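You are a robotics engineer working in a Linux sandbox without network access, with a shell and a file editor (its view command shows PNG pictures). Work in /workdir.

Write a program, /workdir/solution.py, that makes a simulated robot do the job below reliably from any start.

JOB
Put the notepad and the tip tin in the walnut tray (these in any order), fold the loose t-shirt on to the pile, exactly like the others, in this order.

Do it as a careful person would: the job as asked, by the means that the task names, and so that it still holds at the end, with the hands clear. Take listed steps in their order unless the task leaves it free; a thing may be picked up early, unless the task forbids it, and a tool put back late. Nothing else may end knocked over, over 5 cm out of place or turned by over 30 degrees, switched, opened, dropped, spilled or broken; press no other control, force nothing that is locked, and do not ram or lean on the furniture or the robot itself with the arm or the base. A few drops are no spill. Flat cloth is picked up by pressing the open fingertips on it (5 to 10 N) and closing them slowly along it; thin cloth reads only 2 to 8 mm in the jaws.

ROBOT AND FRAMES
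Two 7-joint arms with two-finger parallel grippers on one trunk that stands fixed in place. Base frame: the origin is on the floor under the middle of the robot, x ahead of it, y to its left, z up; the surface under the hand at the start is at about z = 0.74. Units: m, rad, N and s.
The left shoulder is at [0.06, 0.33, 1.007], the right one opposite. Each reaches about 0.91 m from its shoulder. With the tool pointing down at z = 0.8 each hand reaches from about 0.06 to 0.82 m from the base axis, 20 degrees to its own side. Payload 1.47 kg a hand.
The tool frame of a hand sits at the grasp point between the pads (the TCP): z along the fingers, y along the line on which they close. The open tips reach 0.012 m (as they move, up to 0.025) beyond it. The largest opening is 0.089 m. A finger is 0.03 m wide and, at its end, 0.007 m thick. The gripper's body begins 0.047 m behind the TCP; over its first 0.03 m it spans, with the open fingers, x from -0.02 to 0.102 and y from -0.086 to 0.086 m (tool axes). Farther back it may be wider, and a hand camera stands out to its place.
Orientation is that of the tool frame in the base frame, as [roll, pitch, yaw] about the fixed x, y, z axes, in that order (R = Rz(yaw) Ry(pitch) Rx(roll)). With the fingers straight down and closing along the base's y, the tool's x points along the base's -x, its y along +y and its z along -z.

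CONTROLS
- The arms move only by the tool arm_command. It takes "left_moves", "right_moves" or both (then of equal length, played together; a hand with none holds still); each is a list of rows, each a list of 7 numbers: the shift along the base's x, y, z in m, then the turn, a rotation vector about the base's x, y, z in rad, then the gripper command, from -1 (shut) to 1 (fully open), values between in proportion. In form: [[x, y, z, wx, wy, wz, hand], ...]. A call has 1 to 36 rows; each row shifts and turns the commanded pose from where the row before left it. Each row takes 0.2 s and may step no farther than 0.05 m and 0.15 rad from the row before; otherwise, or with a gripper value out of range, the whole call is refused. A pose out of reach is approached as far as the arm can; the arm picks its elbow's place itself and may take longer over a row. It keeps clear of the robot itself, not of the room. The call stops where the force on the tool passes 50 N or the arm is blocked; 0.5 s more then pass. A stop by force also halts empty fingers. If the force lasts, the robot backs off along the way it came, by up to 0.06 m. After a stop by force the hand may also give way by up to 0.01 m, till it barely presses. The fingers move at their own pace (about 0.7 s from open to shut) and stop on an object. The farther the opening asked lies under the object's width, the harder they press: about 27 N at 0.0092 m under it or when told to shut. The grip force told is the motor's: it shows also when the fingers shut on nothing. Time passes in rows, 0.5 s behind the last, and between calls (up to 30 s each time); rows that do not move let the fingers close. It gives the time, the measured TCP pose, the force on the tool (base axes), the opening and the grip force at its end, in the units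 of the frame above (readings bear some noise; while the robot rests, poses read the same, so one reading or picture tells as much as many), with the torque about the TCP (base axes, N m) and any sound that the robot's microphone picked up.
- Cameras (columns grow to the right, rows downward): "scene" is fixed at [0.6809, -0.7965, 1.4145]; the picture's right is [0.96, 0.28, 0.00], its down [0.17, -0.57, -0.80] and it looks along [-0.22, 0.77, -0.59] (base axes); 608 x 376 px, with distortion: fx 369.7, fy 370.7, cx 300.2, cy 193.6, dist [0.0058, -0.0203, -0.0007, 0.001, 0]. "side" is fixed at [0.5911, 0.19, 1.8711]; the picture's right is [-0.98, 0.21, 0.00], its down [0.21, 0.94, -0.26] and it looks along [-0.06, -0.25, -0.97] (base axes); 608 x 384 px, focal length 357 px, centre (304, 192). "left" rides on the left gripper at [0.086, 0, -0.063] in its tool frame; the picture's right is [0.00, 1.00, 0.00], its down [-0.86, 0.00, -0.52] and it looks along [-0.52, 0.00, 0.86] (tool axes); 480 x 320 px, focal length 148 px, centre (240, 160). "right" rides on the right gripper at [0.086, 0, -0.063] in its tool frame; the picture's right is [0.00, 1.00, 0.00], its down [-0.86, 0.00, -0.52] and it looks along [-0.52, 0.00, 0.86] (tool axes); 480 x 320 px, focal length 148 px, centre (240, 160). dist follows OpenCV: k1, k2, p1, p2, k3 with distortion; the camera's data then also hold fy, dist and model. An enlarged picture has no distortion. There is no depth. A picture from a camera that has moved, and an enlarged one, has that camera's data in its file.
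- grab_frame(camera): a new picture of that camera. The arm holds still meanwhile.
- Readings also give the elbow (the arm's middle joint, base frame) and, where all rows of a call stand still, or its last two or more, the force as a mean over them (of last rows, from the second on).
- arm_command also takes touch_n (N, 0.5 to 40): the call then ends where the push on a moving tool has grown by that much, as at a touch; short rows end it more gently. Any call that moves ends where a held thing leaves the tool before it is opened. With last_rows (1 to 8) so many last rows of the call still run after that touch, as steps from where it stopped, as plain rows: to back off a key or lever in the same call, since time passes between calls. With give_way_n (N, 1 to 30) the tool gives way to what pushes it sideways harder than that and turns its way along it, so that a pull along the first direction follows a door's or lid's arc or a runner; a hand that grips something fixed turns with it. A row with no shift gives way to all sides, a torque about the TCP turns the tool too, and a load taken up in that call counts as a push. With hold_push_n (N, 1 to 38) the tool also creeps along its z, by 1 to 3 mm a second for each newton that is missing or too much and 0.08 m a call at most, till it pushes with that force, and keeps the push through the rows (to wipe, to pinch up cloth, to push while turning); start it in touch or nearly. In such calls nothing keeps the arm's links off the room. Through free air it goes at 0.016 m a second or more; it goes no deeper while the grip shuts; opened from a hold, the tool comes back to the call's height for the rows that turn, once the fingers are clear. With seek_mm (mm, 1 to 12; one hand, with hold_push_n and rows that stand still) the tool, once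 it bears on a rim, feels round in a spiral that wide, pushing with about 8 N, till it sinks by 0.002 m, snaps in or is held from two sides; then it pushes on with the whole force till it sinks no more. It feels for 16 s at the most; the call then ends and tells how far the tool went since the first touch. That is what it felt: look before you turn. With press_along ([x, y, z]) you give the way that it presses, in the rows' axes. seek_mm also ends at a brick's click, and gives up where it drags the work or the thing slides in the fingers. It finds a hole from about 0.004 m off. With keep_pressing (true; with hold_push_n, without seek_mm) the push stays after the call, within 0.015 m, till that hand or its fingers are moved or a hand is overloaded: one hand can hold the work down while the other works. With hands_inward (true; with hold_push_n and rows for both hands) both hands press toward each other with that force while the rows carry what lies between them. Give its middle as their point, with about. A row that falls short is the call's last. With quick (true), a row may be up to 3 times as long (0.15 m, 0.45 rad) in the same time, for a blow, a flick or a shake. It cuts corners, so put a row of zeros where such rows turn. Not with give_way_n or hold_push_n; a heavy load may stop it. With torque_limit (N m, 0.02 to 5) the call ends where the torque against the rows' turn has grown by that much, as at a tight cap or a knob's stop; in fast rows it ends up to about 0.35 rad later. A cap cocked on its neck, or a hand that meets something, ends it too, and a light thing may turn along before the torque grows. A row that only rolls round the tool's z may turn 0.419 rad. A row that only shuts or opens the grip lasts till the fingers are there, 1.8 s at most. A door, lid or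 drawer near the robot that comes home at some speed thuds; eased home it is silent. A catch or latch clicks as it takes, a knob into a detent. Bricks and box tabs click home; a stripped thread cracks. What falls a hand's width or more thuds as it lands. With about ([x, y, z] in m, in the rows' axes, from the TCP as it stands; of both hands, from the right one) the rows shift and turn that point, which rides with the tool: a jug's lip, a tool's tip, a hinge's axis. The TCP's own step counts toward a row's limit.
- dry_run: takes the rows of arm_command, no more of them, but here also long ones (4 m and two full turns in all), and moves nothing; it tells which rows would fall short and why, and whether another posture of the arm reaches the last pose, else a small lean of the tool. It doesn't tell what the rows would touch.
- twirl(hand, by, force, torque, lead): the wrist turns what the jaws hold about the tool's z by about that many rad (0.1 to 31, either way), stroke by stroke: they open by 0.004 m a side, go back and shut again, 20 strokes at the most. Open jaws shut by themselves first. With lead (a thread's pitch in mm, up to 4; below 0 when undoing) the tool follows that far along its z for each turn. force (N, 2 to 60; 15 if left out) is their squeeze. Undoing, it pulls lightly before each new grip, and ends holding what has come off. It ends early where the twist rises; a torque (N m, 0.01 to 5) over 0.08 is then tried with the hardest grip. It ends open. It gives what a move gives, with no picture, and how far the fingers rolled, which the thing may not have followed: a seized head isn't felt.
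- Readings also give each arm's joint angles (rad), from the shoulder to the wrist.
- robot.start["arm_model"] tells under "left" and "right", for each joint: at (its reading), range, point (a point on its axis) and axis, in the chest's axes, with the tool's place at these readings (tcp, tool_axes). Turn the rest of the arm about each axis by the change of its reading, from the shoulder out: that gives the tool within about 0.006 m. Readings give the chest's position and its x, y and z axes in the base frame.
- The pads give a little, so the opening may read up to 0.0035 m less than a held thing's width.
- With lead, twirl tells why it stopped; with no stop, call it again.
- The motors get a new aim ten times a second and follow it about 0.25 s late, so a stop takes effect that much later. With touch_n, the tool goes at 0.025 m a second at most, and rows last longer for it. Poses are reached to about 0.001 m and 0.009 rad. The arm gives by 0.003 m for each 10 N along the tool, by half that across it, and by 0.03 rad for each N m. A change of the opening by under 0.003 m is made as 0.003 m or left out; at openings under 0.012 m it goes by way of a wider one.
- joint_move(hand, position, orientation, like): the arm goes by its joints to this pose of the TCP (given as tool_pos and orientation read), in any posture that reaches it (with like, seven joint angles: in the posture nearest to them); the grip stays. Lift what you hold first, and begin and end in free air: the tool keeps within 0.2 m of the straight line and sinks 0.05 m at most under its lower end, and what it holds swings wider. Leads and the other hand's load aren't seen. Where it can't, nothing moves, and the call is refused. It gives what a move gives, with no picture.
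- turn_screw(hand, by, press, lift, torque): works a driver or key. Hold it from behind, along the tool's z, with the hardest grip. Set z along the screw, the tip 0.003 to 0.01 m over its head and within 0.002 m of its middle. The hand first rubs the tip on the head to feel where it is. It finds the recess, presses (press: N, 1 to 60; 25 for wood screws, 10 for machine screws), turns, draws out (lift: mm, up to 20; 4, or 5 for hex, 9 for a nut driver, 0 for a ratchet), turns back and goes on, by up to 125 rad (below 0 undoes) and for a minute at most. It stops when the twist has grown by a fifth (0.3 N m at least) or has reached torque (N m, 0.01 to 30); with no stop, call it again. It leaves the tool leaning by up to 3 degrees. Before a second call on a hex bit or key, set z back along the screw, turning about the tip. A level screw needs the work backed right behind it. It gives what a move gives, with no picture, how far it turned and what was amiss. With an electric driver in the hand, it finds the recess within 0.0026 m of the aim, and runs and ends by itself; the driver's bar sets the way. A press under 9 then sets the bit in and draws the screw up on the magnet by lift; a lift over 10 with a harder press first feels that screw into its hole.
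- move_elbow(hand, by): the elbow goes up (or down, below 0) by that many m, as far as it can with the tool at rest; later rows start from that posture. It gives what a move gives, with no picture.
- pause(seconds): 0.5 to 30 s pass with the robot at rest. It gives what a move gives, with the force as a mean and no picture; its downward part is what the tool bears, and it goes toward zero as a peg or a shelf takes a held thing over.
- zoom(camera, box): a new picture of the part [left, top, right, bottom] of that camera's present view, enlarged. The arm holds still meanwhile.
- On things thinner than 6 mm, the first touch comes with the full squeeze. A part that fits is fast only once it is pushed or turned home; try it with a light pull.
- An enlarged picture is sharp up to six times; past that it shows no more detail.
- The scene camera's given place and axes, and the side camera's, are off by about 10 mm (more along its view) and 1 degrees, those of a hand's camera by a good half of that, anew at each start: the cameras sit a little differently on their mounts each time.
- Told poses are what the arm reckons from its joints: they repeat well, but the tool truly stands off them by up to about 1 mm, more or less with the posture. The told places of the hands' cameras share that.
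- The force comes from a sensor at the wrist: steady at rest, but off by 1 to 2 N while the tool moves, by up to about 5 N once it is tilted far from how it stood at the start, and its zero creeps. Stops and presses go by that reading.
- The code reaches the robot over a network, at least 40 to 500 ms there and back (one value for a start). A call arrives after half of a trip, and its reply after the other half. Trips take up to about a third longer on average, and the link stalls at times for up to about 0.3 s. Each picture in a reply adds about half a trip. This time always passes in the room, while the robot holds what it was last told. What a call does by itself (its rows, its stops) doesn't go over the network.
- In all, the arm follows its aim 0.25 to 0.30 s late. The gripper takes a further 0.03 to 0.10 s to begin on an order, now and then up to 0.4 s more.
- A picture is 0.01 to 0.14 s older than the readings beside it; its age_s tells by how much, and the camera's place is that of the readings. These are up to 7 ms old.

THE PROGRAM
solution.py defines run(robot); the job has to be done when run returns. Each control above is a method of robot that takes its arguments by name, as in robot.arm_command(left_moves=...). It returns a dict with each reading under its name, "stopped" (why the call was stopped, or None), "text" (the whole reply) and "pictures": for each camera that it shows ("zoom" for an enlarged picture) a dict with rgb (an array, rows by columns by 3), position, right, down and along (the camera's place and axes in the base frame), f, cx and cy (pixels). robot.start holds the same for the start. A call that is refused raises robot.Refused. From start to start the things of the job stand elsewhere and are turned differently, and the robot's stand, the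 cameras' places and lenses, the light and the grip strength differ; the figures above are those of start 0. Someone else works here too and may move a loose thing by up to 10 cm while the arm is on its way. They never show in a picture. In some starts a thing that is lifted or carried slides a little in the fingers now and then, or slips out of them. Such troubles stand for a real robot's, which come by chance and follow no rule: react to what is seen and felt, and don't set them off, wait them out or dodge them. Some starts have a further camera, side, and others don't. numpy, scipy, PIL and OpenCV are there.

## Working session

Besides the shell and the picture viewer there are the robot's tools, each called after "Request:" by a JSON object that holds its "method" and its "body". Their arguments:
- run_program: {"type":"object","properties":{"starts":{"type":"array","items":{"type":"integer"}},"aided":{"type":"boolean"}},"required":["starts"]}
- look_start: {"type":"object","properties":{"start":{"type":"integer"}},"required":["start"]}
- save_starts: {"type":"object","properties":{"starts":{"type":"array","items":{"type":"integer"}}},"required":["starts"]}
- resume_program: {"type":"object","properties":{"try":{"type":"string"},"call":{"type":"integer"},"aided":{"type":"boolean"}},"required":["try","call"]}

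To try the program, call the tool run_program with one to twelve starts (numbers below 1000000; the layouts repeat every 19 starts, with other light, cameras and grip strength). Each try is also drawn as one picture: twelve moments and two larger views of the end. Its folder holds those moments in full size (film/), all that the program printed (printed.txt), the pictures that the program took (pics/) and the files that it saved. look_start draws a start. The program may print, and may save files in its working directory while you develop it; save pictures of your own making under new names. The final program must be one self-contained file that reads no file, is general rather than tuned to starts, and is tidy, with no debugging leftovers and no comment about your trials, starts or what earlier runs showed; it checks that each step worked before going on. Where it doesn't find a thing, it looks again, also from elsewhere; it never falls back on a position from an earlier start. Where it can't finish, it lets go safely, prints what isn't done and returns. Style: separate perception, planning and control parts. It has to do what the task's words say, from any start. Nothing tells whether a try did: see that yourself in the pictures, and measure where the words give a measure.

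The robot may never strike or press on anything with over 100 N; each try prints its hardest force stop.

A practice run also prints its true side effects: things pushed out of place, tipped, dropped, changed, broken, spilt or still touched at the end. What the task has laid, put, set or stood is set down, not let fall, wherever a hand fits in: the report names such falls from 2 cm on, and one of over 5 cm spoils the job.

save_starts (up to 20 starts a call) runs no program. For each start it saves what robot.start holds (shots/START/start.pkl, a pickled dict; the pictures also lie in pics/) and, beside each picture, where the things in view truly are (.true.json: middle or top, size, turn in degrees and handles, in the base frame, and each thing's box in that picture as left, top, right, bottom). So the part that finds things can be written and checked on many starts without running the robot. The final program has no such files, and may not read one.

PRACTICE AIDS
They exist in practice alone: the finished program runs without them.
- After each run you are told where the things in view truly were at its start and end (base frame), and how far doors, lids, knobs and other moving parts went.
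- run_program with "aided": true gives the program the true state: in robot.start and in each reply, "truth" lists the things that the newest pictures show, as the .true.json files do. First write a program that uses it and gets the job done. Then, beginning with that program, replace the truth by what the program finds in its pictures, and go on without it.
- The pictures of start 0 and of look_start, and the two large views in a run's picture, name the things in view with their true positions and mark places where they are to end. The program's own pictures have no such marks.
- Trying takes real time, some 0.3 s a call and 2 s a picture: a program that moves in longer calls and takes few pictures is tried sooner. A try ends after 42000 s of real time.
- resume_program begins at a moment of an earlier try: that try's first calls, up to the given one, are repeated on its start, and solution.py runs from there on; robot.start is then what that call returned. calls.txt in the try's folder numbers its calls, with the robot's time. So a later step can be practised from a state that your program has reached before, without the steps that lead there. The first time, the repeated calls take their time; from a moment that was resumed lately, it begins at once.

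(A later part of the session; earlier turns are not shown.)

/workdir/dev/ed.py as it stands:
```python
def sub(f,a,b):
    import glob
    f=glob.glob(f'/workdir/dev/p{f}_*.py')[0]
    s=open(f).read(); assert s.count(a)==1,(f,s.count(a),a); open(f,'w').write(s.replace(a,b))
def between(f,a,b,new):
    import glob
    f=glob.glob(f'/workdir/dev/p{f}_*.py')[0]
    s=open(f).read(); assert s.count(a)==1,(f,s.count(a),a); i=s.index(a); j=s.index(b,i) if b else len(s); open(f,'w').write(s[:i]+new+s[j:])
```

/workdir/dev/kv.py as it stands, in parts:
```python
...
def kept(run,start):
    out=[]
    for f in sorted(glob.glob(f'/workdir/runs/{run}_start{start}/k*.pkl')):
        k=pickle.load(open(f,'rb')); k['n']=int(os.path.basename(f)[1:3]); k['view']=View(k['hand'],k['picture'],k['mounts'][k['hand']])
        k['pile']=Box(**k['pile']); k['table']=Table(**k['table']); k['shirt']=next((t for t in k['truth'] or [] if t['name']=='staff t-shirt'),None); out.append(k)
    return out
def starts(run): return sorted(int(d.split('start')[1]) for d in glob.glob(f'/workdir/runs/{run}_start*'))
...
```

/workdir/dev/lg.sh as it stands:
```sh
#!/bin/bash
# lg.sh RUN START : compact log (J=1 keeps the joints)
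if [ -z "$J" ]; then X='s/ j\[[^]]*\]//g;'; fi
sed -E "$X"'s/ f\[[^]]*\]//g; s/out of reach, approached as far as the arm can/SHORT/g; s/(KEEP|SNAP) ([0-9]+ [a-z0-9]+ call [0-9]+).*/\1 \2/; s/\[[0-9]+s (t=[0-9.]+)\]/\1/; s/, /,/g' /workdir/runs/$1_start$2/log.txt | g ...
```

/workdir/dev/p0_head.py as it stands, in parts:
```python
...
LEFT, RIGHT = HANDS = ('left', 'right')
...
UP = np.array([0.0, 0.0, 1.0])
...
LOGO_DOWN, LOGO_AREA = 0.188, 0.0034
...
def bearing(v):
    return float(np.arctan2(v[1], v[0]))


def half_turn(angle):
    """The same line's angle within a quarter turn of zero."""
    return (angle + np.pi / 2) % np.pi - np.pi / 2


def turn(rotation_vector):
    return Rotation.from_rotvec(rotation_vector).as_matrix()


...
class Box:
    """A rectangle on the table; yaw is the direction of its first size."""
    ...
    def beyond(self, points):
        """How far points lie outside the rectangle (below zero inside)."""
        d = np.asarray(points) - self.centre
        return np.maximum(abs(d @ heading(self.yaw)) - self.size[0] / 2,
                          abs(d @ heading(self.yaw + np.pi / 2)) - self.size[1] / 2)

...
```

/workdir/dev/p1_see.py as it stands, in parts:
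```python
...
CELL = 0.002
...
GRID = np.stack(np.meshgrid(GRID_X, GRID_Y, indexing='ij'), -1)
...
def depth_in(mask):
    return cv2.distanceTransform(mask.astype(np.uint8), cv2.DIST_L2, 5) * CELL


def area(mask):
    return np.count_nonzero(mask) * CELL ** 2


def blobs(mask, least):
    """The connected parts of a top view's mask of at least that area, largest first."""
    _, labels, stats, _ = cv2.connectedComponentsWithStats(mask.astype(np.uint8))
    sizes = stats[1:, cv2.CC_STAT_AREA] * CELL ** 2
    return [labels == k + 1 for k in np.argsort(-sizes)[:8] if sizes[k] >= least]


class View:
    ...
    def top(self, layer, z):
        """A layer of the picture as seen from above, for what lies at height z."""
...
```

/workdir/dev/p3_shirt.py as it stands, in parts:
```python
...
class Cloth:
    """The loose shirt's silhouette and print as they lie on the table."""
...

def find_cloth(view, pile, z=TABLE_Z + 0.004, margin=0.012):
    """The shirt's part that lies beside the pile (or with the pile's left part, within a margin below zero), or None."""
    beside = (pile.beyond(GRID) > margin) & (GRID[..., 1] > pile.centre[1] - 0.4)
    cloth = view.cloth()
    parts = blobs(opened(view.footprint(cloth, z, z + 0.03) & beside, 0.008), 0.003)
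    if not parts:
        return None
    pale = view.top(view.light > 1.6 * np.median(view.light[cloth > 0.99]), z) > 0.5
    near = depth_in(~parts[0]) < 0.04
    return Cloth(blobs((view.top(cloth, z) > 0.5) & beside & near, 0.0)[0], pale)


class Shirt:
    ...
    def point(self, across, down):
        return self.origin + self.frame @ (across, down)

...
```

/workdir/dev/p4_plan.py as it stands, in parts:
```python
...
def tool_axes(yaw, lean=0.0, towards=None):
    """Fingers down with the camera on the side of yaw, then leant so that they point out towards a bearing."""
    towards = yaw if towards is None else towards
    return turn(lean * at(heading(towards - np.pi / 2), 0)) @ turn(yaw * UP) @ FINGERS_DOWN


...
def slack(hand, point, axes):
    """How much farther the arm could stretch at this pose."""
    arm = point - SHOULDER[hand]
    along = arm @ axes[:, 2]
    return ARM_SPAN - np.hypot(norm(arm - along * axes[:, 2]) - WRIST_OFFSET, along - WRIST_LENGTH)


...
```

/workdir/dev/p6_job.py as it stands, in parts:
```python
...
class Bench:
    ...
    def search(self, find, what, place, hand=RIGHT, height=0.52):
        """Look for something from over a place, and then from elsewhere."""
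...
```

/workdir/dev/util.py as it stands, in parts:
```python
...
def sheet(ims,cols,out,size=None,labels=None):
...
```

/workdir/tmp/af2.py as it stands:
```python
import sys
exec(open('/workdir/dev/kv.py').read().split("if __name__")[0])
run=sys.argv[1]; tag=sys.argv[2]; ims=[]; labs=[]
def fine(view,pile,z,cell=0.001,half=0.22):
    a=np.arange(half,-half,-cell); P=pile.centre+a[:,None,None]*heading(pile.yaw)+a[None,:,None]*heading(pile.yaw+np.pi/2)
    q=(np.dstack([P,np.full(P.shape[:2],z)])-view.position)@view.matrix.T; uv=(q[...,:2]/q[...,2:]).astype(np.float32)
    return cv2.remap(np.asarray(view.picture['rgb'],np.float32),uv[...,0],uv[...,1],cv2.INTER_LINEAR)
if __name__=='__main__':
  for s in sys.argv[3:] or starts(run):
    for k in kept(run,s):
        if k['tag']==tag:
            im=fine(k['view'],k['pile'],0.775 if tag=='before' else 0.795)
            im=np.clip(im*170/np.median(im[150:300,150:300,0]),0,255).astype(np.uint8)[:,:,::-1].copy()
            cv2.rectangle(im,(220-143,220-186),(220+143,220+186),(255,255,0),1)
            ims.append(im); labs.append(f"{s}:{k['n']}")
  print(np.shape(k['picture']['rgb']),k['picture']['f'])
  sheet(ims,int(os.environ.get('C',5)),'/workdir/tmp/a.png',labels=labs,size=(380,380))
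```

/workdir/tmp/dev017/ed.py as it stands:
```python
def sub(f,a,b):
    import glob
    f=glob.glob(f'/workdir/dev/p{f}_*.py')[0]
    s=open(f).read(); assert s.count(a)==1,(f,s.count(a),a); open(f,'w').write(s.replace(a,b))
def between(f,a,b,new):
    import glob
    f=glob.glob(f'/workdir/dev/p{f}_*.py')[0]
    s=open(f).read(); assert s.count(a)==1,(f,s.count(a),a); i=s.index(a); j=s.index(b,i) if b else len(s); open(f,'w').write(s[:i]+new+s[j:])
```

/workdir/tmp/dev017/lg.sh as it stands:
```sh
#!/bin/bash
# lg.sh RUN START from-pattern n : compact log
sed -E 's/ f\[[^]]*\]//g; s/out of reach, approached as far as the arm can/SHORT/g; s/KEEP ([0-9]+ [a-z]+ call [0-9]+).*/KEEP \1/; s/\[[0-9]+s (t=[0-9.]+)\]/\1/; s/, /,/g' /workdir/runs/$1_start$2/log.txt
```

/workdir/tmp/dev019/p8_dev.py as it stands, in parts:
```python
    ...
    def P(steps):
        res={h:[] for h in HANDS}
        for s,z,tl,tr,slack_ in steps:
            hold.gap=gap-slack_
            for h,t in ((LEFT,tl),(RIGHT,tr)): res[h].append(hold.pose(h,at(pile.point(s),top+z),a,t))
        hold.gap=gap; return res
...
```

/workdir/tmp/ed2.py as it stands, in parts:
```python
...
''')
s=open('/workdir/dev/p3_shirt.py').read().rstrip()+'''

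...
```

View /workdir/tmp/a.png

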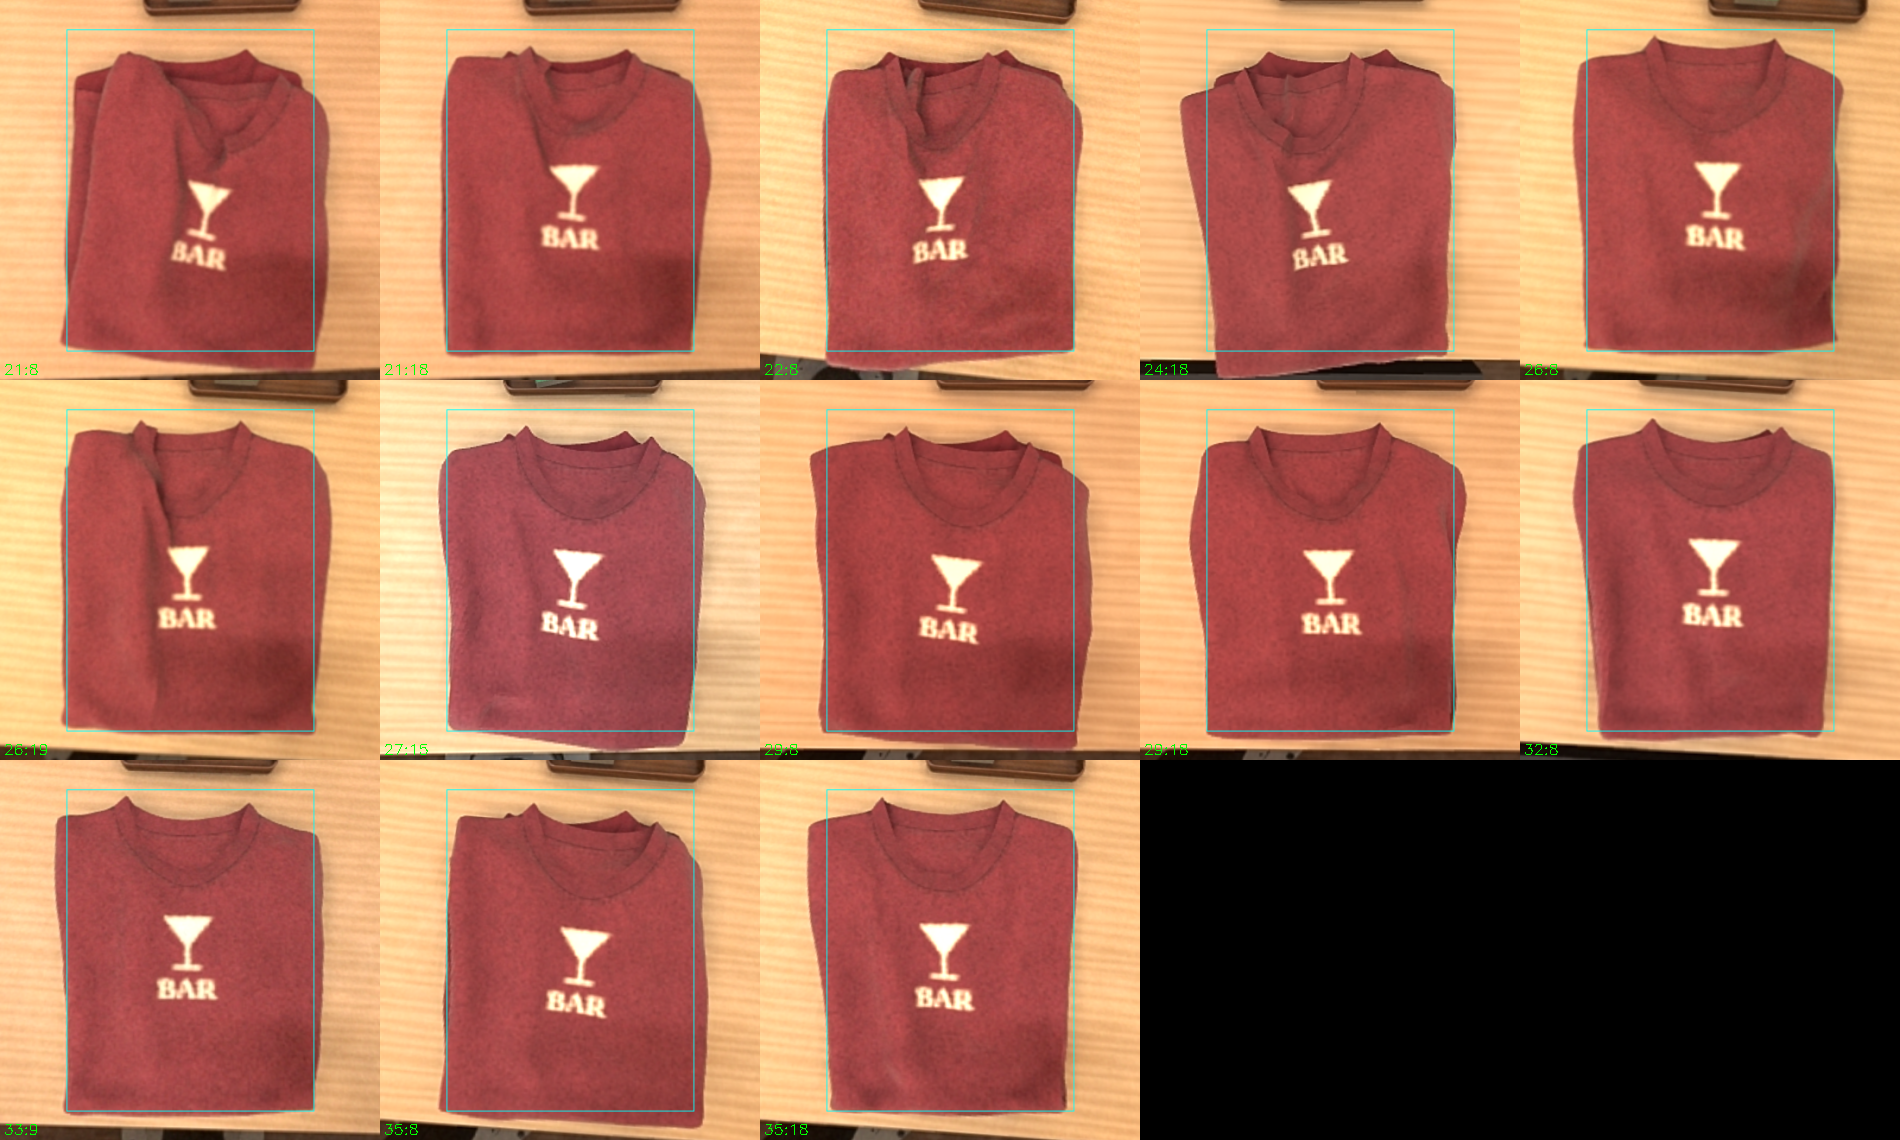

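```bash
cd /workdir; cat > tmp/lean.py <<'EOF'
import glob
exec(''.join(open(f).read() for f in sorted(glob.glob('/workdir/dev/p[0-4]_*.py'))))
PILES={0:(.45,-.175),1:(.509,-.306),2:(.565,-.29),3:(.62,-.256),4:(.505,-.294),5:(.397,-.263),6:(.515,-.289),7:(.515,-.204),8:(.62,-.17),9:(.448,-.211),10:(.457,-.308),11:(.46,-.275),12:(.413,-.241),13:(.409,-.299),14:(.509,.013),15:(.414,-.197),16:(.462,-.286),17:(.42,.038),18:(.504,-.234)}
line=np.array([0,1.,0])
for k,(x,y) in PILES.items():
    row=[]
    for lam in (0,-.15,-.3,-.45,-.6):
        best=None
        for out in np.arange(0.235,0.1,-0.005):
            for pitch in np.arange(0,1.85,0.1):
                R=turn(-pitch*line); ax=R@tool_axes(np.pi/2,lam); p=np.array([x+out,y+0.075,0.78+0.36])+0.025*R@UP
                if slack(LEFT,p,ax)>0.015: best=(out,pitch); break
            if best: break
        row.append('%.3f/%.1f'%best if best else '---------')
    print(k,(x,y),*row,sep='  ')
for x,y in((.52,.3),(.59,.22),(.65,.27),(.67,.33)):
    print((x,y),[round(slack(LEFT,np.array([x,y,0.78]),tool_axes(0,l)),3) for l in (0,-.15,-.3,-.45,-.6)])
EOF
python3 tmp/lean.py; cat tmp/cp.py; python3 tmp/cp.py 022
```

```text
0  (0.45, -0.175)  0.235/0.7  0.235/0.7  0.235/0.6  0.235/0.5  0.235/0.4
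1  (0.509, -0.306)  0.215/1.7  0.235/1.5  0.235/1.3  0.235/1.2  0.235/1.1
2  (0.565, -0.29)  0.180/1.7  0.200/1.6  0.210/1.6  0.210/1.4  0.210/1.3
3  (0.62, -0.256)  0.160/1.7  0.175/1.6  0.180/1.5  0.180/1.4  0.180/1.3
4  (0.505, -0.294)  0.235/1.7  0.235/1.4  0.235/1.2  0.235/1.1  0.235/1.0
5  (0.397, -0.263)  0.235/0.9  0.235/0.8  0.235/0.6  0.235/0.5  0.235/0.4
6  (0.515, -0.289)  0.230/1.7  0.235/1.4  0.235/1.2  0.235/1.1  0.235/1.1
7  (0.515, -0.204)  0.235/1.1  0.235/1.0  0.235/0.9  0.235/0.8  0.235/0.7
8  (0.62, -0.17)  0.230/1.7  0.235/1.5  0.235/1.4  0.235/1.4  0.235/1.4
9  (0.448, -0.211)  0.235/0.9  0.235/0.7  0.235/0.6  0.235/0.6  0.235/0.5
10  (0.457, -0.308)  0.235/1.4  0.235/1.2  0.235/1.0  0.235/0.9  0.235/0.8
11  (0.46, -0.275)  0.235/1.2  0.235/1.0  0.235/0.9  0.235/0.8  0.235/0.7
12  (0.413, -0.241)  0.235/0.9  0.235/0.7  0.235/0.6  0.235/0.5  0.235/0.4
13  (0.409, -0.299)  0.235/1.1  0.235/0.9  0.235/0.8  0.235/0.7  0.235/0.6
14  (0.509, 0.013)  0.235/0.5  0.235/0.5  0.235/0.5  0.235/0.4  0.235/0.4
15  (0.414, -0.197)  0.235/0.7  0.235/0.6  0.235/0.5  0.235/0.4  0.235/0.3
16  (0.462, -0.286)  0.235/1.2  0.235/1.1  0.235/0.9  0.235/0.8  0.235/0.8
17  (0.42, 0.038)  0.235/0.3  0.235/0.2  0.235/0.2  0.235/0.1  0.235/0.0
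18  (0.504, -0.234)  0.235/1.2  0.235/1.0  0.235/0.9  0.235/0.8  0.235/0.8
(0.52, 0.3) [np.float64(0.264), np.float64(0.225), np.float64(0.187), np.float64(0.148), np.float64(0.111)]
(0.59, 0.22) [np.float64(0.183), np.float64(0.146), np.float64(0.108), np.float64(0.07), np.float64(0.033)]
(0.65, 0.27) [np.float64(0.132), np.float64(0.094), np.float64(0.055), np.float64(0.017), np.float64(-0.02)]
(0.67, 0.33) [np.float64(0.115), np.float64(0.077), np.float64(0.038), np.float64(-0.001), np.float64(-0.038)]
import re,glob,sys
for r in sys.argv[1:]:
  for f in sorted(glob.glob(f'runs/{r}_start*/log.txt')):
    L=open(f).read().split('\n')
    for i,l in enumerate(L):
        if l.strip().startswith('cross'):
            out=[]; prev=None; tp=0
            for m in L[i+1:i+25]:
                if 'MISHAP' in m or 'dry' in m: break
                w=re.findall(r'\| \[[^\]]*, ([\d.]+)\] w([\d.]+)',m); t=re.search(r't=([\d.]+)',m)
                if len(w)==2 and t:
                    z=[float(a) for a,b in w]; w=[float(b) for a,b in w]
                    if max(w)<0.02: out.append(f'{w[0]*1e3:.1f}/{w[1]*1e3:.1f}'+(f'(z{z[0]:.3f},{z[1]:.3f},{float(t[1])-tp:.0f}s)' if min(z)<0.776 else ''))
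                    tp=float(t[1])
            print(f.split('/')[1],re.findall(r'lean=([\d.]{3,4})',l),*out)
022_start21 ['0.0', '0.25']
022_start21 ['0.0', '0.25']
022_start22 ['0.0', '0.25']
022_start24 ['0.0', '0.25']
022_start26 ['0.0', '0.3']
022_start26 ['0.0', '0.39']
022_start27 ['0.0', '0.49']
022_start29 ['0.0', '0.25']
022_start29 ['0.0', '0.25']
022_start32 ['0.0', '0.25']
022_start33 ['0.0', '0.39']
022_start35 ['0.0', '0.25']
022_start35 ['0.0', '0.25']
```

```bash
cd /workdir; sed -i "s/if 'MISHAP' in m or 'dry' in m: break/if 'MISHAP' in m or 'gap' in m: break/; s/L\[i+1:i+25\]/L[i+1:i+35]/" tmp/cp.py; python3 tmp/cp.py 022; dev/lg.sh 022 26 | sed -n '/cross/,/gap/p' | head -24 | cut -c1-170; grep -E '^1[0-9][0-9] ' runs/022_start26/log.txt | awk '{print $1,$2,$3}' | tr '\n' ' ' | cut -c1-1500
```

```text
022_start21 ['0.0', '0.25'] 8.5/4.8(z0.770,0.771,4s) 7.5/4.4 7.5/7.5(z0.783,0.772,3s) 7.5/7.2 7.2/7.2 7.2/7.2
022_start21 ['0.0', '0.25'] 8.1/6.8(z0.769,0.772,3s) 6.0/6.8 6.0/6.8 6.0/6.8
022_start22 ['0.0', '0.25'] 4.8/7.2(z0.769,0.772,4s) 4.4/6.8 8.0/6.8(z0.769,0.783,3s) 7.6/6.8 7.6/6.8 7.6/6.8
022_start24 ['0.0', '0.25'] 5.3/7.6(z0.769,0.772,8s) 5.3/7.1 7.6/7.1(z0.770,0.784,3s) 7.6/7.1 7.6/6.9 7.6/6.9
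022_start26 ['0.0', '0.3'] 6.7/7.5(z0.771,0.771,8s) 6.4/6.7 6.1/6.7 6.1/6.7
022_start26 ['0.0', '0.39'] 8.7/8.4(z0.771,0.772,8s) 7.5/7.5 7.2/7.2 7.2/7.2
022_start27 ['0.0', '0.49'] 8.4/6.0(z0.770,0.772,8s) 7.2/4.8 7.2/7.6(z0.785,0.772,8s) 7.2/7.2 6.8/7.2 6.8/7.2
022_start29 ['0.0', '0.25'] 7.2/6.4(z0.769,0.770,8s) 6.8/4.4 6.8/7.6(z0.784,0.770,8s) 6.8/7.2 6.8/7.2 6.8/7.2
022_start29 ['0.0', '0.25'] 7.2/6.4(z0.770,0.768,8s) 6.8/6.4 6.8/6.4 6.8/6.4
022_start32 ['0.0', '0.25'] 6.8/6.8(z0.771,0.772,8s) 6.5/6.1 6.5/5.1 6.5/5.1
022_start33 ['0.0', '0.39'] 7.6/7.6(z0.769,0.773,8s) 7.6/7.1 7.1/6.9 7.1/6.9
022_start35 ['0.0', '0.25'] 6.8/4.9(z0.769,0.771,8s) 5.9/4.3 5.9/7.2(z0.784,0.771,3s) 5.9/6.8 5.9/6.8 5.9/6.8
022_start35 ['0.0', '0.25'] 8.5/7.2(z0.770,0.771,8s) 7.6/6.8 7.6/6.5 7.6/6.5
    cross {'left': Stance(xy=([0.591,0.319]),yaw=0.0242,lean=0.0),'right': Stance(xy=([0.441,0.315]),yaw=0.0242,lean=0.3)}
    dry ok
137 t=233.3  | [0.593,0.318,0.822] w0.0548 | [0.44,0.318,0.828] w0.0548
138 t=236.2  | [0.59,0.319,0.769] w0.0551 | [0.443,0.312,0.769] w0.0548
139 t=244.5  | [0.592,0.32,0.771] w0.0067 | [0.444,0.314,0.771] w0.0075
140 t=246.1  | [0.59,0.32,0.786] w0.0064 | [0.444,0.312,0.786] w0.0067
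141 t=249.0  | [0.582,0.225,1.19] w0.0061 | [0.451,0.15,1.188] w0.0067
142 t=250.4 touch | [0.588,0.228,1.19] w0.0061 | [0.445,0.145,1.19] w0.0067
    dry ok
    gap 0.1571 out [0.205 0.01  0.39 ] [ 0.89  -0.058 -0.451] [ 0.34   0.406 -0.848]
    cross {'left': Stance(xy=([0.583,0.335]),yaw=0.0448,lean=0.0),'right': Stance(xy=([0.433,0.328]),yaw=0.0448,lean=0.3999)}
    dry ok
247 t=481.7  | [0.585,0.335,0.821] w0.0548 | [0.434,0.328,0.824] w0.0545
248 t=485.2  | [0.582,0.336,0.77] w0.0548 | [0.433,0.328,0.774] w0.0545
249 t=493.6  | [0.585,0.335,0.771] w0.0087 | [0.438,0.33,0.772] w0.0084
250 t=494.6  | [0.582,0.335,0.784] w0.0075 | [0.437,0.328,0.784] w0.0075
251 t=498.6  | [0.575,0.242,1.19] w0.0072 | [0.446,0.163,1.191] w0.0072
252 t=499.9 touch | [0.58,0.244,1.189] w0.0072 | [0.442,0.16,1.191] w0.0072
    dry ok
    gap 0.1530 out [0.205 0.01  0.39 ] [ 0.89  -0.058 -0.451] [ 0.319  0.495 -0.808]
100 [914s t=147.2] 101 [986s t=151.1] 102 [1005s t=152.1] 103 [1052s t=154.8] 104 [1094s t=157.6] 105 [1096s t=None] 106 [1196s t=163.6] 107 [1213s t=165.9] 108 [1214s t=167.3] 109 [1216s t=169.8] 110 [1217s t=171.4] 112 [1218s t=None] 113 [1219s t=173.7] 114 [1234s t=176.5] 115 [1363s t=184.2] 116 [1378s t=185.0] 117 [1406s t=186.8] 118 [1465s t=191.1] 119 [1479s t=193.1] 120 [1480s t=194.5] 121 [1482s t=197.1] 122 [1484s t=199.7] 124 [1485s t=None] 125 [1486s t=202.1] 126 [1500s t=204.9] 127 [1633s t=212.6] 128 [1670s t=214.8] 129 [1697s t=216.2] 130 [1792s t=221.3] 131 [1814s t=224.3] 132 [1814s t=225.8] 133 [1816s t=228.2] 134 [1818s t=230.5] 136 [1818s t=None] 137 [1820s t=233.3] 138 [1842s t=236.2] 139 [2055s t=244.5] 140 [2095s t=246.1] 141 [2152s t=249.0] 142 [2176s t=250.4] 143 [2180s t=None] 144 [2260s t=254.8] 145 [2356s t=259.0] 146 [2399s t=261.0] 147 [2400s t=263.2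] 148 [2403s t=267.6] 149 [2405s t=270.7] 151 [2406s t=272.1] 155 [2408s t=273.7] 156 [2410s t=275.7] 157 [2411s t=277.4] 159 [2412s t=None] 160 [2412s t=None] 161 [2413s t=279.8] 162 [2441s t=282.6] 163 [2634s t=290.3] 164 [2670s t=291.7] 165 [2752s t=296.1] 166 [2827s t=301.0] 167 [2886s t=303.8] 168 [2934s t=306.3] 169 [2949s t=307.9] 170 [2951s t=310.7] 171 [2951s t=311.8] 173 [2953s t=313.9] 175 [2954s t=None] 176 [2955s t=316.5] 177 [2965s t=319.2] 178 [3020s t=322.2] 179 [3034s t=323.1] 180 [3116s t=327.6] 181 [3196s t=332.5] 182 [3224s t=334.1] 184 [3230s t=None] 185 [3267s t=336.9] 186 [3315s 
```

```bash
cd /workdir; cat > tmp/pl.py <<'EOF'
import sys
src=open('/workdir/tmp/af2.py').read(); exec(src[:src.rindex("if __name__")])
for s in sys.argv[3:] or starts(run):
    for k in kept(run,s):
        if k['tag']==tag:
            rgb=fine(k['view'],k['pile'],0.775 if tag=='before' else 0.795)
            r,g,b=np.moveaxis(rgb+6,-1,0); red=((r-g)/(r+g)-(g-b)/(g+b))>0.15
            inner=cv2.erode(red.astype(np.uint8),cv2.getStructuringElement(cv2.MORPH_ELLIPSE,(15,15)))>0
            L=np.log(r+g+b); gx=ndimage.gaussian_filter(L,2.0,order=(0,1))*inner
            e=ndimage.gaussian_filter1d(gx,9,axis=0)
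            ims.append(cv2.cvtColor(np.clip(128+e*8000,0,255).astype(np.uint8),cv2.COLOR_GRAY2BGR)); labs.append(f"{s}:{k['n']} {abs(e).max()*1000:.0f} {abs(e[140:]).max()*1000:.0f}")
sheet(ims,int(os.environ.get('C',7)),'/workdir/tmp/a.png',labels=labs,size=(260,260))
EOF
python3 tmp/pl.py 022 after2
```

```text
(no output)
```

View /workdir/tmp/a.png

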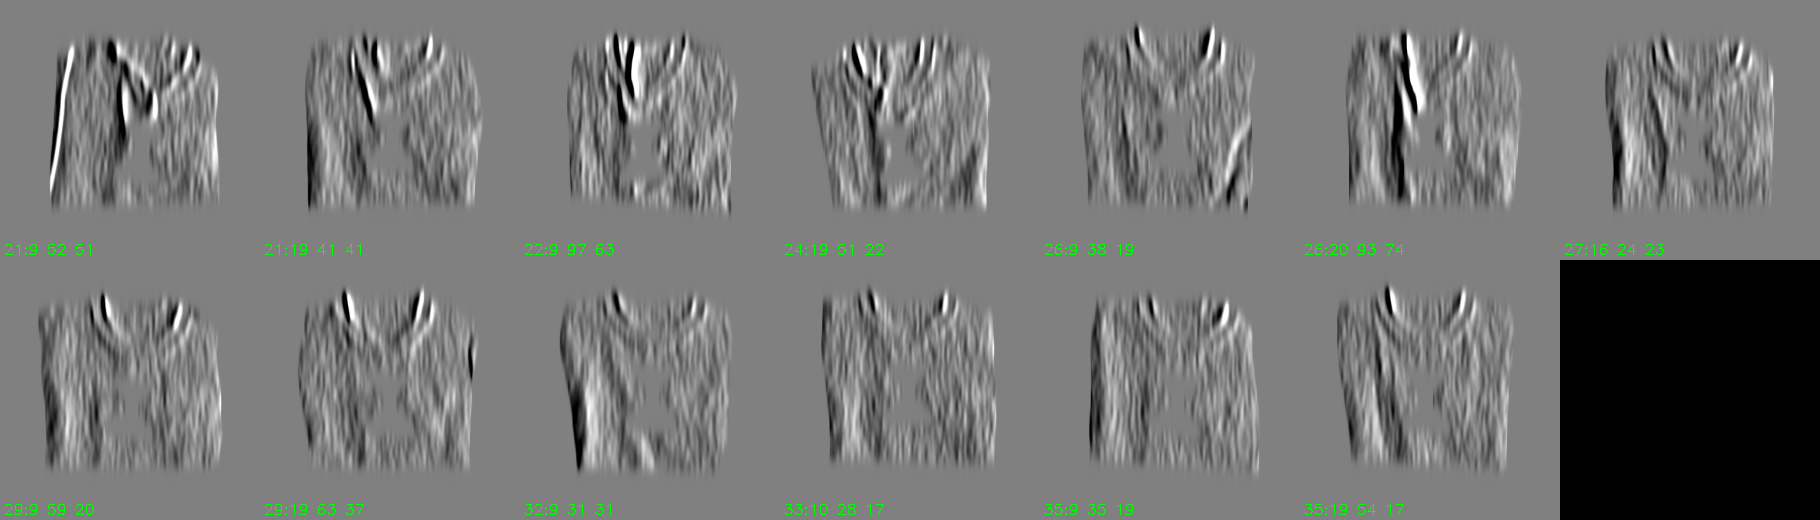

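```bash
cd /workdir; cp -r dev tmp/dev022; python3 - <<'EOF'
import sys; sys.path.insert(0,'dev')
from ed import *
s=open('dev/p3_shirt.py').read()
s+='''class Folded:
    """The pile's top shirt as seen from over it; places are (ahead, left) from the pile's middle."""

    def __init__(self, view, pile, z):
        mask = blobs((view.top(view.cloth(), z) > 0.5) & (pile.beyond(GRID) < 0.1), 0.0)[0]
        cloth = Cloth(mask, pale_part(view, z))
        axes = turn(pile.yaw * UP)[:2, :2]
        outline, logo = (cloth.outline - pile.centre) @ axes, (GRID[cloth.logo] - pile.centre) @ axes
        self.low, self.high = outline.min(0), outline.max(0)
        self.peaks = np.array([max(outline[side * outline[:, 1] > 0], key=lambda point: point[0]) for side in (1, -1)])
        self.logo_share = area(cloth.logo) / LOGO_AREA
        self.logo, self.turned = (logo.mean(0), half_turn(bearing(np.linalg.eigh(np.cov(logo.T))[1][:, 1]))) if len(logo) > 9 else (np.ones(2), 1.0)
        chest = (Box(pile.point(-0.025), (0.25, 0.2), pile.yaw).beyond(GRID) < 0) & (depth_in(mask) > 0.006)
        self.pleat = pleat_shade(view.top(np.log(view.rgb.sum(-1) + 18), z), chest)


def pleat_shade(light, region):
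    """The steepest change of the light's logarithm across x, per millimetre, that keeps on along x."""
    slope = np.gradient(cv2.GaussianBlur(light, (0, 0), 0.8), axis=1) * region / (1000 * CELL)
    return float(abs(ndimage.gaussian_filter1d(slope, 0.009 / CELL, axis=0)).max())


'''
open('dev/p3_shirt.py','w').write(s)
sub(3,'''    pale = view.top(view.light > 1.6 * np.median(view.light[cloth > 0.99]), z) > 0.5
''','')
sub(3,'''beside & near, 0.0)[0], pale)''','''beside & near, 0.0)[0], pale_part(view, z))''')
sub(3,'''def find_cloth(''','''def pale_part(view, z):
    """Where the top view is much lighter than the cloth."""
    return view.top(view.light > 1.6 * np.median(view.light[view.cloth() > 0.99]), z) > 0.5


def find_cloth(''')
EOF
cat > tmp/fo.py <<'EOF'
exec(open('/workdir/dev/kv.py').read().split("if __name__")[0])
np.set_printoptions(precision=3,suppress=True,linewidth=200,floatmode='fixed',sign=' ')
run=sys.argv[1]; tags=sys.argv[2].split(',')
for s in sys.argv[3:] or starts(run):
    for k in kept(run,s):
        if k['tag'] in tags:
            f=Folded(k['view'],k['pile'],0.775 if k['tag']=='before' else 0.792); P=k['pile']; t=k['shirt']
            L=lambda q:(np.array(q)[...,:2]-P.centre)@turn(P.yaw*UP)[:2,:2]
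            tr='' if not t or k['tag']=='before' else f"| T {L(t['corners']).min(0)} {L(t['corners']).max(0)[1]:.3f} neck {L(t['neck'])}"
            print(f"{s}:{k['n']:<2} {f.low} {f.high} pk {f.peaks.ravel()} logo {f.logo_share:.2f} {f.logo} {f.turned:5.2f} pl {f.pleat*1e3:3.0f}",tr, f.faults() if hasattr(f,'faults') else '')
EOF
python3 tmp/fo.py 022 before; python3 tmp/fo.py 022 after,after2
```

```text
19:1  [-0.185 -0.141] [ 0.167  0.140] pk [ 0.165  0.072  0.167 -0.068] logo 0.97 [-0.016  0.004] -0.03 pl  21  
20:1  [-0.186 -0.140] [ 0.168  0.144] pk [ 0.165  0.075  0.168 -0.066] logo 0.90 [-0.016  0.004] -0.02 pl  20  
21:1  [-0.183 -0.142] [ 0.169  0.142] pk [ 0.167  0.071  0.169 -0.067] logo 0.90 [-0.014  0.003] -0.02 pl  22  
22:1  [-0.185 -0.141] [ 0.169  0.141] pk [ 0.166  0.072  0.169 -0.067] logo 0.94 [-0.016  0.003] -0.02 pl  21  
24:1  [-0.183 -0.140] [ 0.169  0.142] pk [ 0.166  0.073  0.169 -0.065] logo 0.94 [-0.015  0.003] -0.01 pl  17  
26:1  [-0.185 -0.142] [ 0.167  0.141] pk [ 0.164  0.073  0.167 -0.068] logo 0.99 [-0.017  0.003] -0.02 pl  18  
27:1  [-0.185 -0.141] [ 0.167  0.141] pk [ 0.164  0.073  0.167 -0.067] logo 0.89 [-0.016  0.003] -0.03 pl  23  
29:1  [-0.186 -0.143] [ 0.168  0.141] pk [ 0.165  0.072  0.168 -0.066] logo 0.86 [-0.016  0.003] -0.01 pl  25  
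32:1  [-0.186 -0.143] [ 0.169  0.142] pk [ 0.167  0.072  0.169 -0.066] logo 0.92 [-0.015  0.003] -0.02 pl  19  
33:1  [-0.183 -0.144] [ 0.168  0.137] pk [ 0.165  0.068  0.168 -0.070] logo 0.89 [-0.015  0.000] -0.02 pl  19  
35:1  [-0.185 -0.141] [ 0.168  0.141] pk [ 0.166  0.074  0.168 -0.067] logo 0.91 [-0.015  0.003] -0.02 pl  21  
36:1  [-0.183 -0.144] [ 0.168  0.137] pk [ 0.166  0.070  0.168 -0.071] logo 0.95 [-0.015 -0.000] -0.03 pl  24  
21:8  [-0.214 -0.161] [ 0.163  0.150] pk [ 0.161  0.071  0.163 -0.065] logo 0.81 [-0.044 -0.015] -0.15 pl  36 | T [-0.202 -0.156] 0.148 neck [ 0.126 -0.029] 
21:9  [-0.133 -0.160] [ 0.165  0.145] pk [ 0.162  0.067  0.165 -0.063] logo 0.75 [-0.045 -0.016] -0.14 pl  41 | T [-0.202 -0.156] 0.148 neck [ 0.126 -0.029] 
21:18 [-0.193 -0.164] [ 0.165  0.151] pk [ 0.165  0.047  0.163 -0.065] logo 0.88 [-0.022 -0.001] -0.08 pl  32 | T [-0.182 -0.144] 0.139 neck [ 0.138 -0.001] 
21:19 [-0.135 -0.166] [ 0.167  0.153] pk [ 0.167  0.046  0.164 -0.063] logo 0.81 [-0.023 -0.002] -0.08 pl  40 | T [-0.182 -0.144] 0.139 neck [ 0.138 -0.001] 
22:8  [-0.214 -0.154] [ 0.162  0.149] pk [ 0.160  0.071  0.162 -0.064] logo 0.86 [-0.036  0.011] -0.04 pl  35 | T [-0.205 -0.139] 0.143 neck [ 0.134  0.028] 
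22:9  [-0.147 -0.156] [ 0.165  0.149] pk [ 0.162  0.069  0.165 -0.062] logo 0.84 [-0.039  0.011] -0.04 pl  49 | T [-0.205 -0.139] 0.143 neck [ 0.134  0.028] 
24:18 [-0.221 -0.146] [ 0.163  0.174] pk [ 0.161  0.071  0.163 -0.063] logo 0.85 [-0.043  0.018]  0.15 pl  18 | T [-0.217 -0.144] 0.170 neck [ 0.134  0.045] 
24:19 [-0.135 -0.146] [ 0.165  0.176] pk [ 0.162  0.069  0.165 -0.061] logo 0.83 [-0.043  0.019]  0.17 pl  21 | T [-0.217 -0.144] 0.170 neck [ 0.134  0.045] 
26:8  [-0.191 -0.152] [ 0.176  0.159] pk [ 0.176  0.064  0.173 -0.074] logo 0.95 [-0.022 -0.007] -0.02 pl  14 | T [-0.179 -0.152] 0.152 neck [ 0.170  0.000] 
26:9  [-0.136 -0.152] [ 0.177  0.160] pk [ 0.177  0.064  0.175 -0.074] logo 0.87 [-0.021 -0.007] -0.03 pl  16 | T [-0.179 -0.152] 0.152 neck [ 0.170  0.000] 
26:19 [-0.190 -0.163] [ 0.171  0.150] pk [ 0.171  0.056  0.171 -0.058] logo 0.90 [-0.025  0.004] -0.03 pl  61 | T [-0.183 -0.161] 0.149 neck [ 0.163  0.016] 
26:20 [-0.134 -0.164] [ 0.173  0.153] pk [ 0.173  0.058  0.171 -0.060] logo 0.80 [-0.023  0.005] -0.04 pl  81 | T [-0.183 -0.161] 0.149 neck [ 0.163  0.016] 
27:15 [-0.210 -0.155] [ 0.166  0.153] pk [ 0.166  0.051  0.161 -0.063] logo 0.88 [-0.030 -0.003] -0.10 pl  13 | T [-0.207 -0.163] 0.147 neck [ 0.142 -0.020] 
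27:16 [-0.136 -0.152] [ 0.166  0.153] pk [ 0.166  0.051  0.161 -0.061] logo 0.86 [-0.032 -0.004] -0.08 pl  14 | T [-0.207 -0.163] 0.147 neck [ 0.142 -0.020] 
29:8  [-0.212 -0.164] [ 0.164  0.163] pk [ 0.164  0.054  0.162 -0.064] logo 0.88 [-0.035 -0.002] -0.12 pl  14 | T [-0.202 -0.169] 0.158 neck [ 0.145 -0.018] 
29:9  [-0.136 -0.166] [ 0.164  0.165] pk [ 0.164  0.054  0.163 -0.060] logo 0.86 [-0.035 -0.001] -0.12 pl  14 | T [-0.202 -0.169] 0.158 neck [ 0.145 -0.018] 
29:18 [-0.197 -0.158] [ 0.170  0.164] pk [ 0.165  0.082  0.170 -0.056] logo 0.89 [-0.029  0.001]  0.05 pl  13 | T [-0.187 -0.152] 0.142 neck [ 0.163  0.015] 
29:19 [-0.135 -0.159] [ 0.170  0.166] pk [ 0.167  0.084  0.170 -0.056] logo 0.88 [-0.030  0.001]  0.06 pl  14 | T [-0.187 -0.152] 0.142 neck [ 0.163  0.015] 
32:8  [-0.199 -0.145] [ 0.174  0.159] pk [ 0.174  0.068  0.165 -0.082] logo 0.99 [-0.018 -0.003] -0.02 pl  12 | T [-0.192 -0.140] 0.153 neck [ 0.151 -0.006] 
32:9  [-0.146 -0.148] [ 0.176  0.162] pk [ 0.176  0.068  0.167 -0.080] logo 0.99 [-0.020 -0.003] -0.01 pl  12 | T [-0.192 -0.140] 0.153 neck [ 0.151 -0.006] 
33:9  [-0.193 -0.155] [ 0.178  0.158] pk [ 0.178  0.076  0.169 -0.068] logo 0.92 [-0.012  0.004] -0.02 pl  10 | T [-0.179 -0.150] 0.154 neck [ 0.156  0.006] 
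33:10 [-0.130 -0.155] [ 0.178  0.160] pk [ 0.178  0.074  0.170 -0.068] logo 0.87 [-0.011  0.004] -0.03 pl  12 | T [-0.179 -0.150] 0.154 neck [ 0.156  0.006] 
35:8  [-0.207 -0.160] [ 0.169  0.152] pk [ 0.169  0.043  0.161 -0.062] logo 0.94 [-0.027 -0.011] -0.13 pl  11 | T [-0.195 -0.159] 0.147 neck [ 0.143 -0.027] 
35:9  [-0.144 -0.160] [ 0.171  0.146] pk [ 0.171  0.041  0.163 -0.063] logo 0.89 [-0.027 -0.012] -0.13 pl  13 | T [-0.195 -0.159] 0.147 neck [ 0.143 -0.027] 
35:18 [-0.192 -0.149] [ 0.175  0.166] pk [ 0.175  0.079  0.173 -0.061] logo 0.92 [-0.020  0.007]  0.01 pl  13 | T [-0.182 -0.144] 0.161 neck [ 0.162  0.010] 
35:19 [-0.142 -0.151] [ 0.175  0.167] pk [ 0.175  0.079  0.173 -0.063] logo 0.86 [-0.022  0.007]  0.01 pl  15 | T [-0.182 -0.144] 0.161 neck [ 0.162  0.010] 
```

```bash
cd /workdir; sed -n '137,141p' runs/022_start26/calls.txt | cut -c1-400; python3 - <<'EOF'
import re,glob
for s in (21,26,29):
    L=[l for l in open(f'runs/022_start{s}/log.txt') if re.match(r'\d+ \[',l) and 't=None' not in l]
    prev=None
    for l in L:
        n=int(l.split()[0]); real=int(re.search(r'\[(\d+)s',l)[1]); t=float(re.search(r't=([\d.]+)',l)[1])
        H=re.findall(r'\| \[[^\]]*, ([\d.]+)\] w([\d.]+) f\[[^\]]*, ([-\d.]+)\]',l)
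        if prev and n>74 and n<200:
            for (z,w,f),(z0,w0,f0) in zip(H,prev[2]):
                if float(w)<0.012 and float(w0)>0.03: print(s,n,'dt %.1f real %d'%(t-prev[1],real-prev[0]),'z',z0,z,'f',f0,f,'w',w0,w,'touch' in prev[3])
        prev=(real,t,H,l)
EOF
```

```text
137 233.3 s arm_command
138 236.2 s arm_command
139 244.5 s arm_command
140 246.1 s arm_command
141 249.0 s arm_command
21 80 dt 3.0 real 63 z 0.768 0.766 f 0.1 8.8 w 0.0452 0.0036 False
21 89 dt 3.7 real 59 z 0.766 0.766 f 0.2 8.3 w 0.0549 0.0048 False
21 101 dt 6.2 real 136 z 0.77 0.768 f -0.1 6.2 w 0.0400 0.0036 False
21 115 dt 7.6 real 164 z 0.769 0.768 f 0.3 7.9 w 0.0396 0.0064 False
21 115 dt 7.6 real 164 z 0.77 0.767 f 0.0 8.2 w 0.0393 0.0085 False
21 127 dt 7.6 real 145 z 0.769 0.767 f 0.0 8.5 w 0.0400 0.0075 False
21 127 dt 7.6 real 145 z 0.768 0.767 f 0.1 7.4 w 0.0404 0.0036 False
21 139 dt 3.7 real 83 z 0.77 0.77 f -0.1 8.7 w 0.0549 0.0085 False
21 139 dt 3.7 real 83 z 0.773 0.771 f 0.0 8.3 w 0.0543 0.0048 False
21 143 dt 3.4 real 81 z 0.774 0.772 f 0.0 7.6 w 0.0553 0.0075 False
21 167 dt 9.0 real 237 z 0.817 0.81 f 0.8 7.8 w 0.0396 0.0085 False
21 182 dt 2.8 real 67 z 0.77 0.766 f -0.1 7.7 w 0.0449 0.0048 False
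21 191 dt 8.0 real 179 z 0.766 0.767 f 0.0 7.0 w 0.0549 0.0060 False
26 80 dt 3.1 real 65 z 0.769 0.768 f 0.1 7.1 w 0.0452 0.0061 False
26 89 dt 3.6 real 64 z 0.763 0.765 f 0.4 8.5 w 0.0548 0.0049 False
26 101 dt 3.9 real 72 z 0.772 0.768 f 0.5 7.0 w 0.0400 0.0041 False
26 115 dt 7.7 real 129 z 0.769 0.769 f 1.1 7.7 w 0.0400 0.0032 False
26 115 dt 7.7 real 129 z 0.769 0.767 f 0.6 7.7 w 0.0397 0.0064 False
26 127 dt 7.7 real 133 z 0.768 0.768 f 2.2 8.4 w 0.0400 0.0041 False
26 127 dt 7.7 real 133 z 0.767 0.767 f 3.1 7.9 w 0.0400 0.0084 False
26 139 dt 8.3 real 213 z 0.769 0.771 f 1.8 8.2 w 0.0551 0.0067 False
26 139 dt 8.3 real 213 z 0.769 0.771 f 2.2 8.5 w 0.0548 0.0075 False
26 163 dt 7.7 real 193 z 0.814 0.813 f 2.9 8.0 w 0.0400 0.0081 False
26 178 dt 3.0 real 55 z 0.769 0.768 f 0.0 9.6 w 0.0455 0.0035 False
26 187 dt 7.8 real 172 z 0.766 0.767 f 1.0 7.8 w 0.0548 0.0043 False
26 199 dt 3.9 real 80 z 0.766 0.768 f 2.3 7.8 w 0.0551 0.0035 True
29 80 dt 7.4 real 152 z 0.769 0.768 f 0.1 7.9 w 0.0456 0.0084 False
29 89 dt 3.6 real 59 z 0.764 0.765 f 0.4 8.7 w 0.0548 0.0040 False
29 101 dt 7.2 real 144 z 0.768 0.766 f 0.4 7.7 w 0.0404 0.0040 False
29 115 dt 7.6 real 142 z 0.769 0.767 f 0.2 7.7 w 0.0396 0.0056 False
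29 115 dt 7.6 real 142 z 0.77 0.766 f 0.3 8.1 w 0.0400 0.0076 False
29 127 dt 7.6 real 135 z 0.768 0.768 f 0.2 7.2 w 0.0404 0.0056 False
29 127 dt 7.6 real 135 z 0.769 0.766 f 0.2 7.9 w 0.0396 0.0072 False
29 139 dt 7.8 real 182 z 0.77 0.769 f 0.2 8.5 w 0.0548 0.0072 False
29 139 dt 7.8 real 182 z 0.772 0.77 f 0.3 8.0 w 0.0544 0.0064 False
29 143 dt 8.2 real 212 z 0.773 0.77 f 0.5 7.8 w 0.0548 0.0076 False
29 166 dt 3.0 real 76 z 0.817 0.813 f 0.8 7.7 w 0.0400 0.0028 False
29 181 dt 3.4 real 70 z 0.769 0.767 f 0.1 8.5 w 0.0452 0.0032 False
29 190 dt 3.6 real 73 z 0.767 0.765 f 0.4 7.7 w 0.0544 0.0048 False
```

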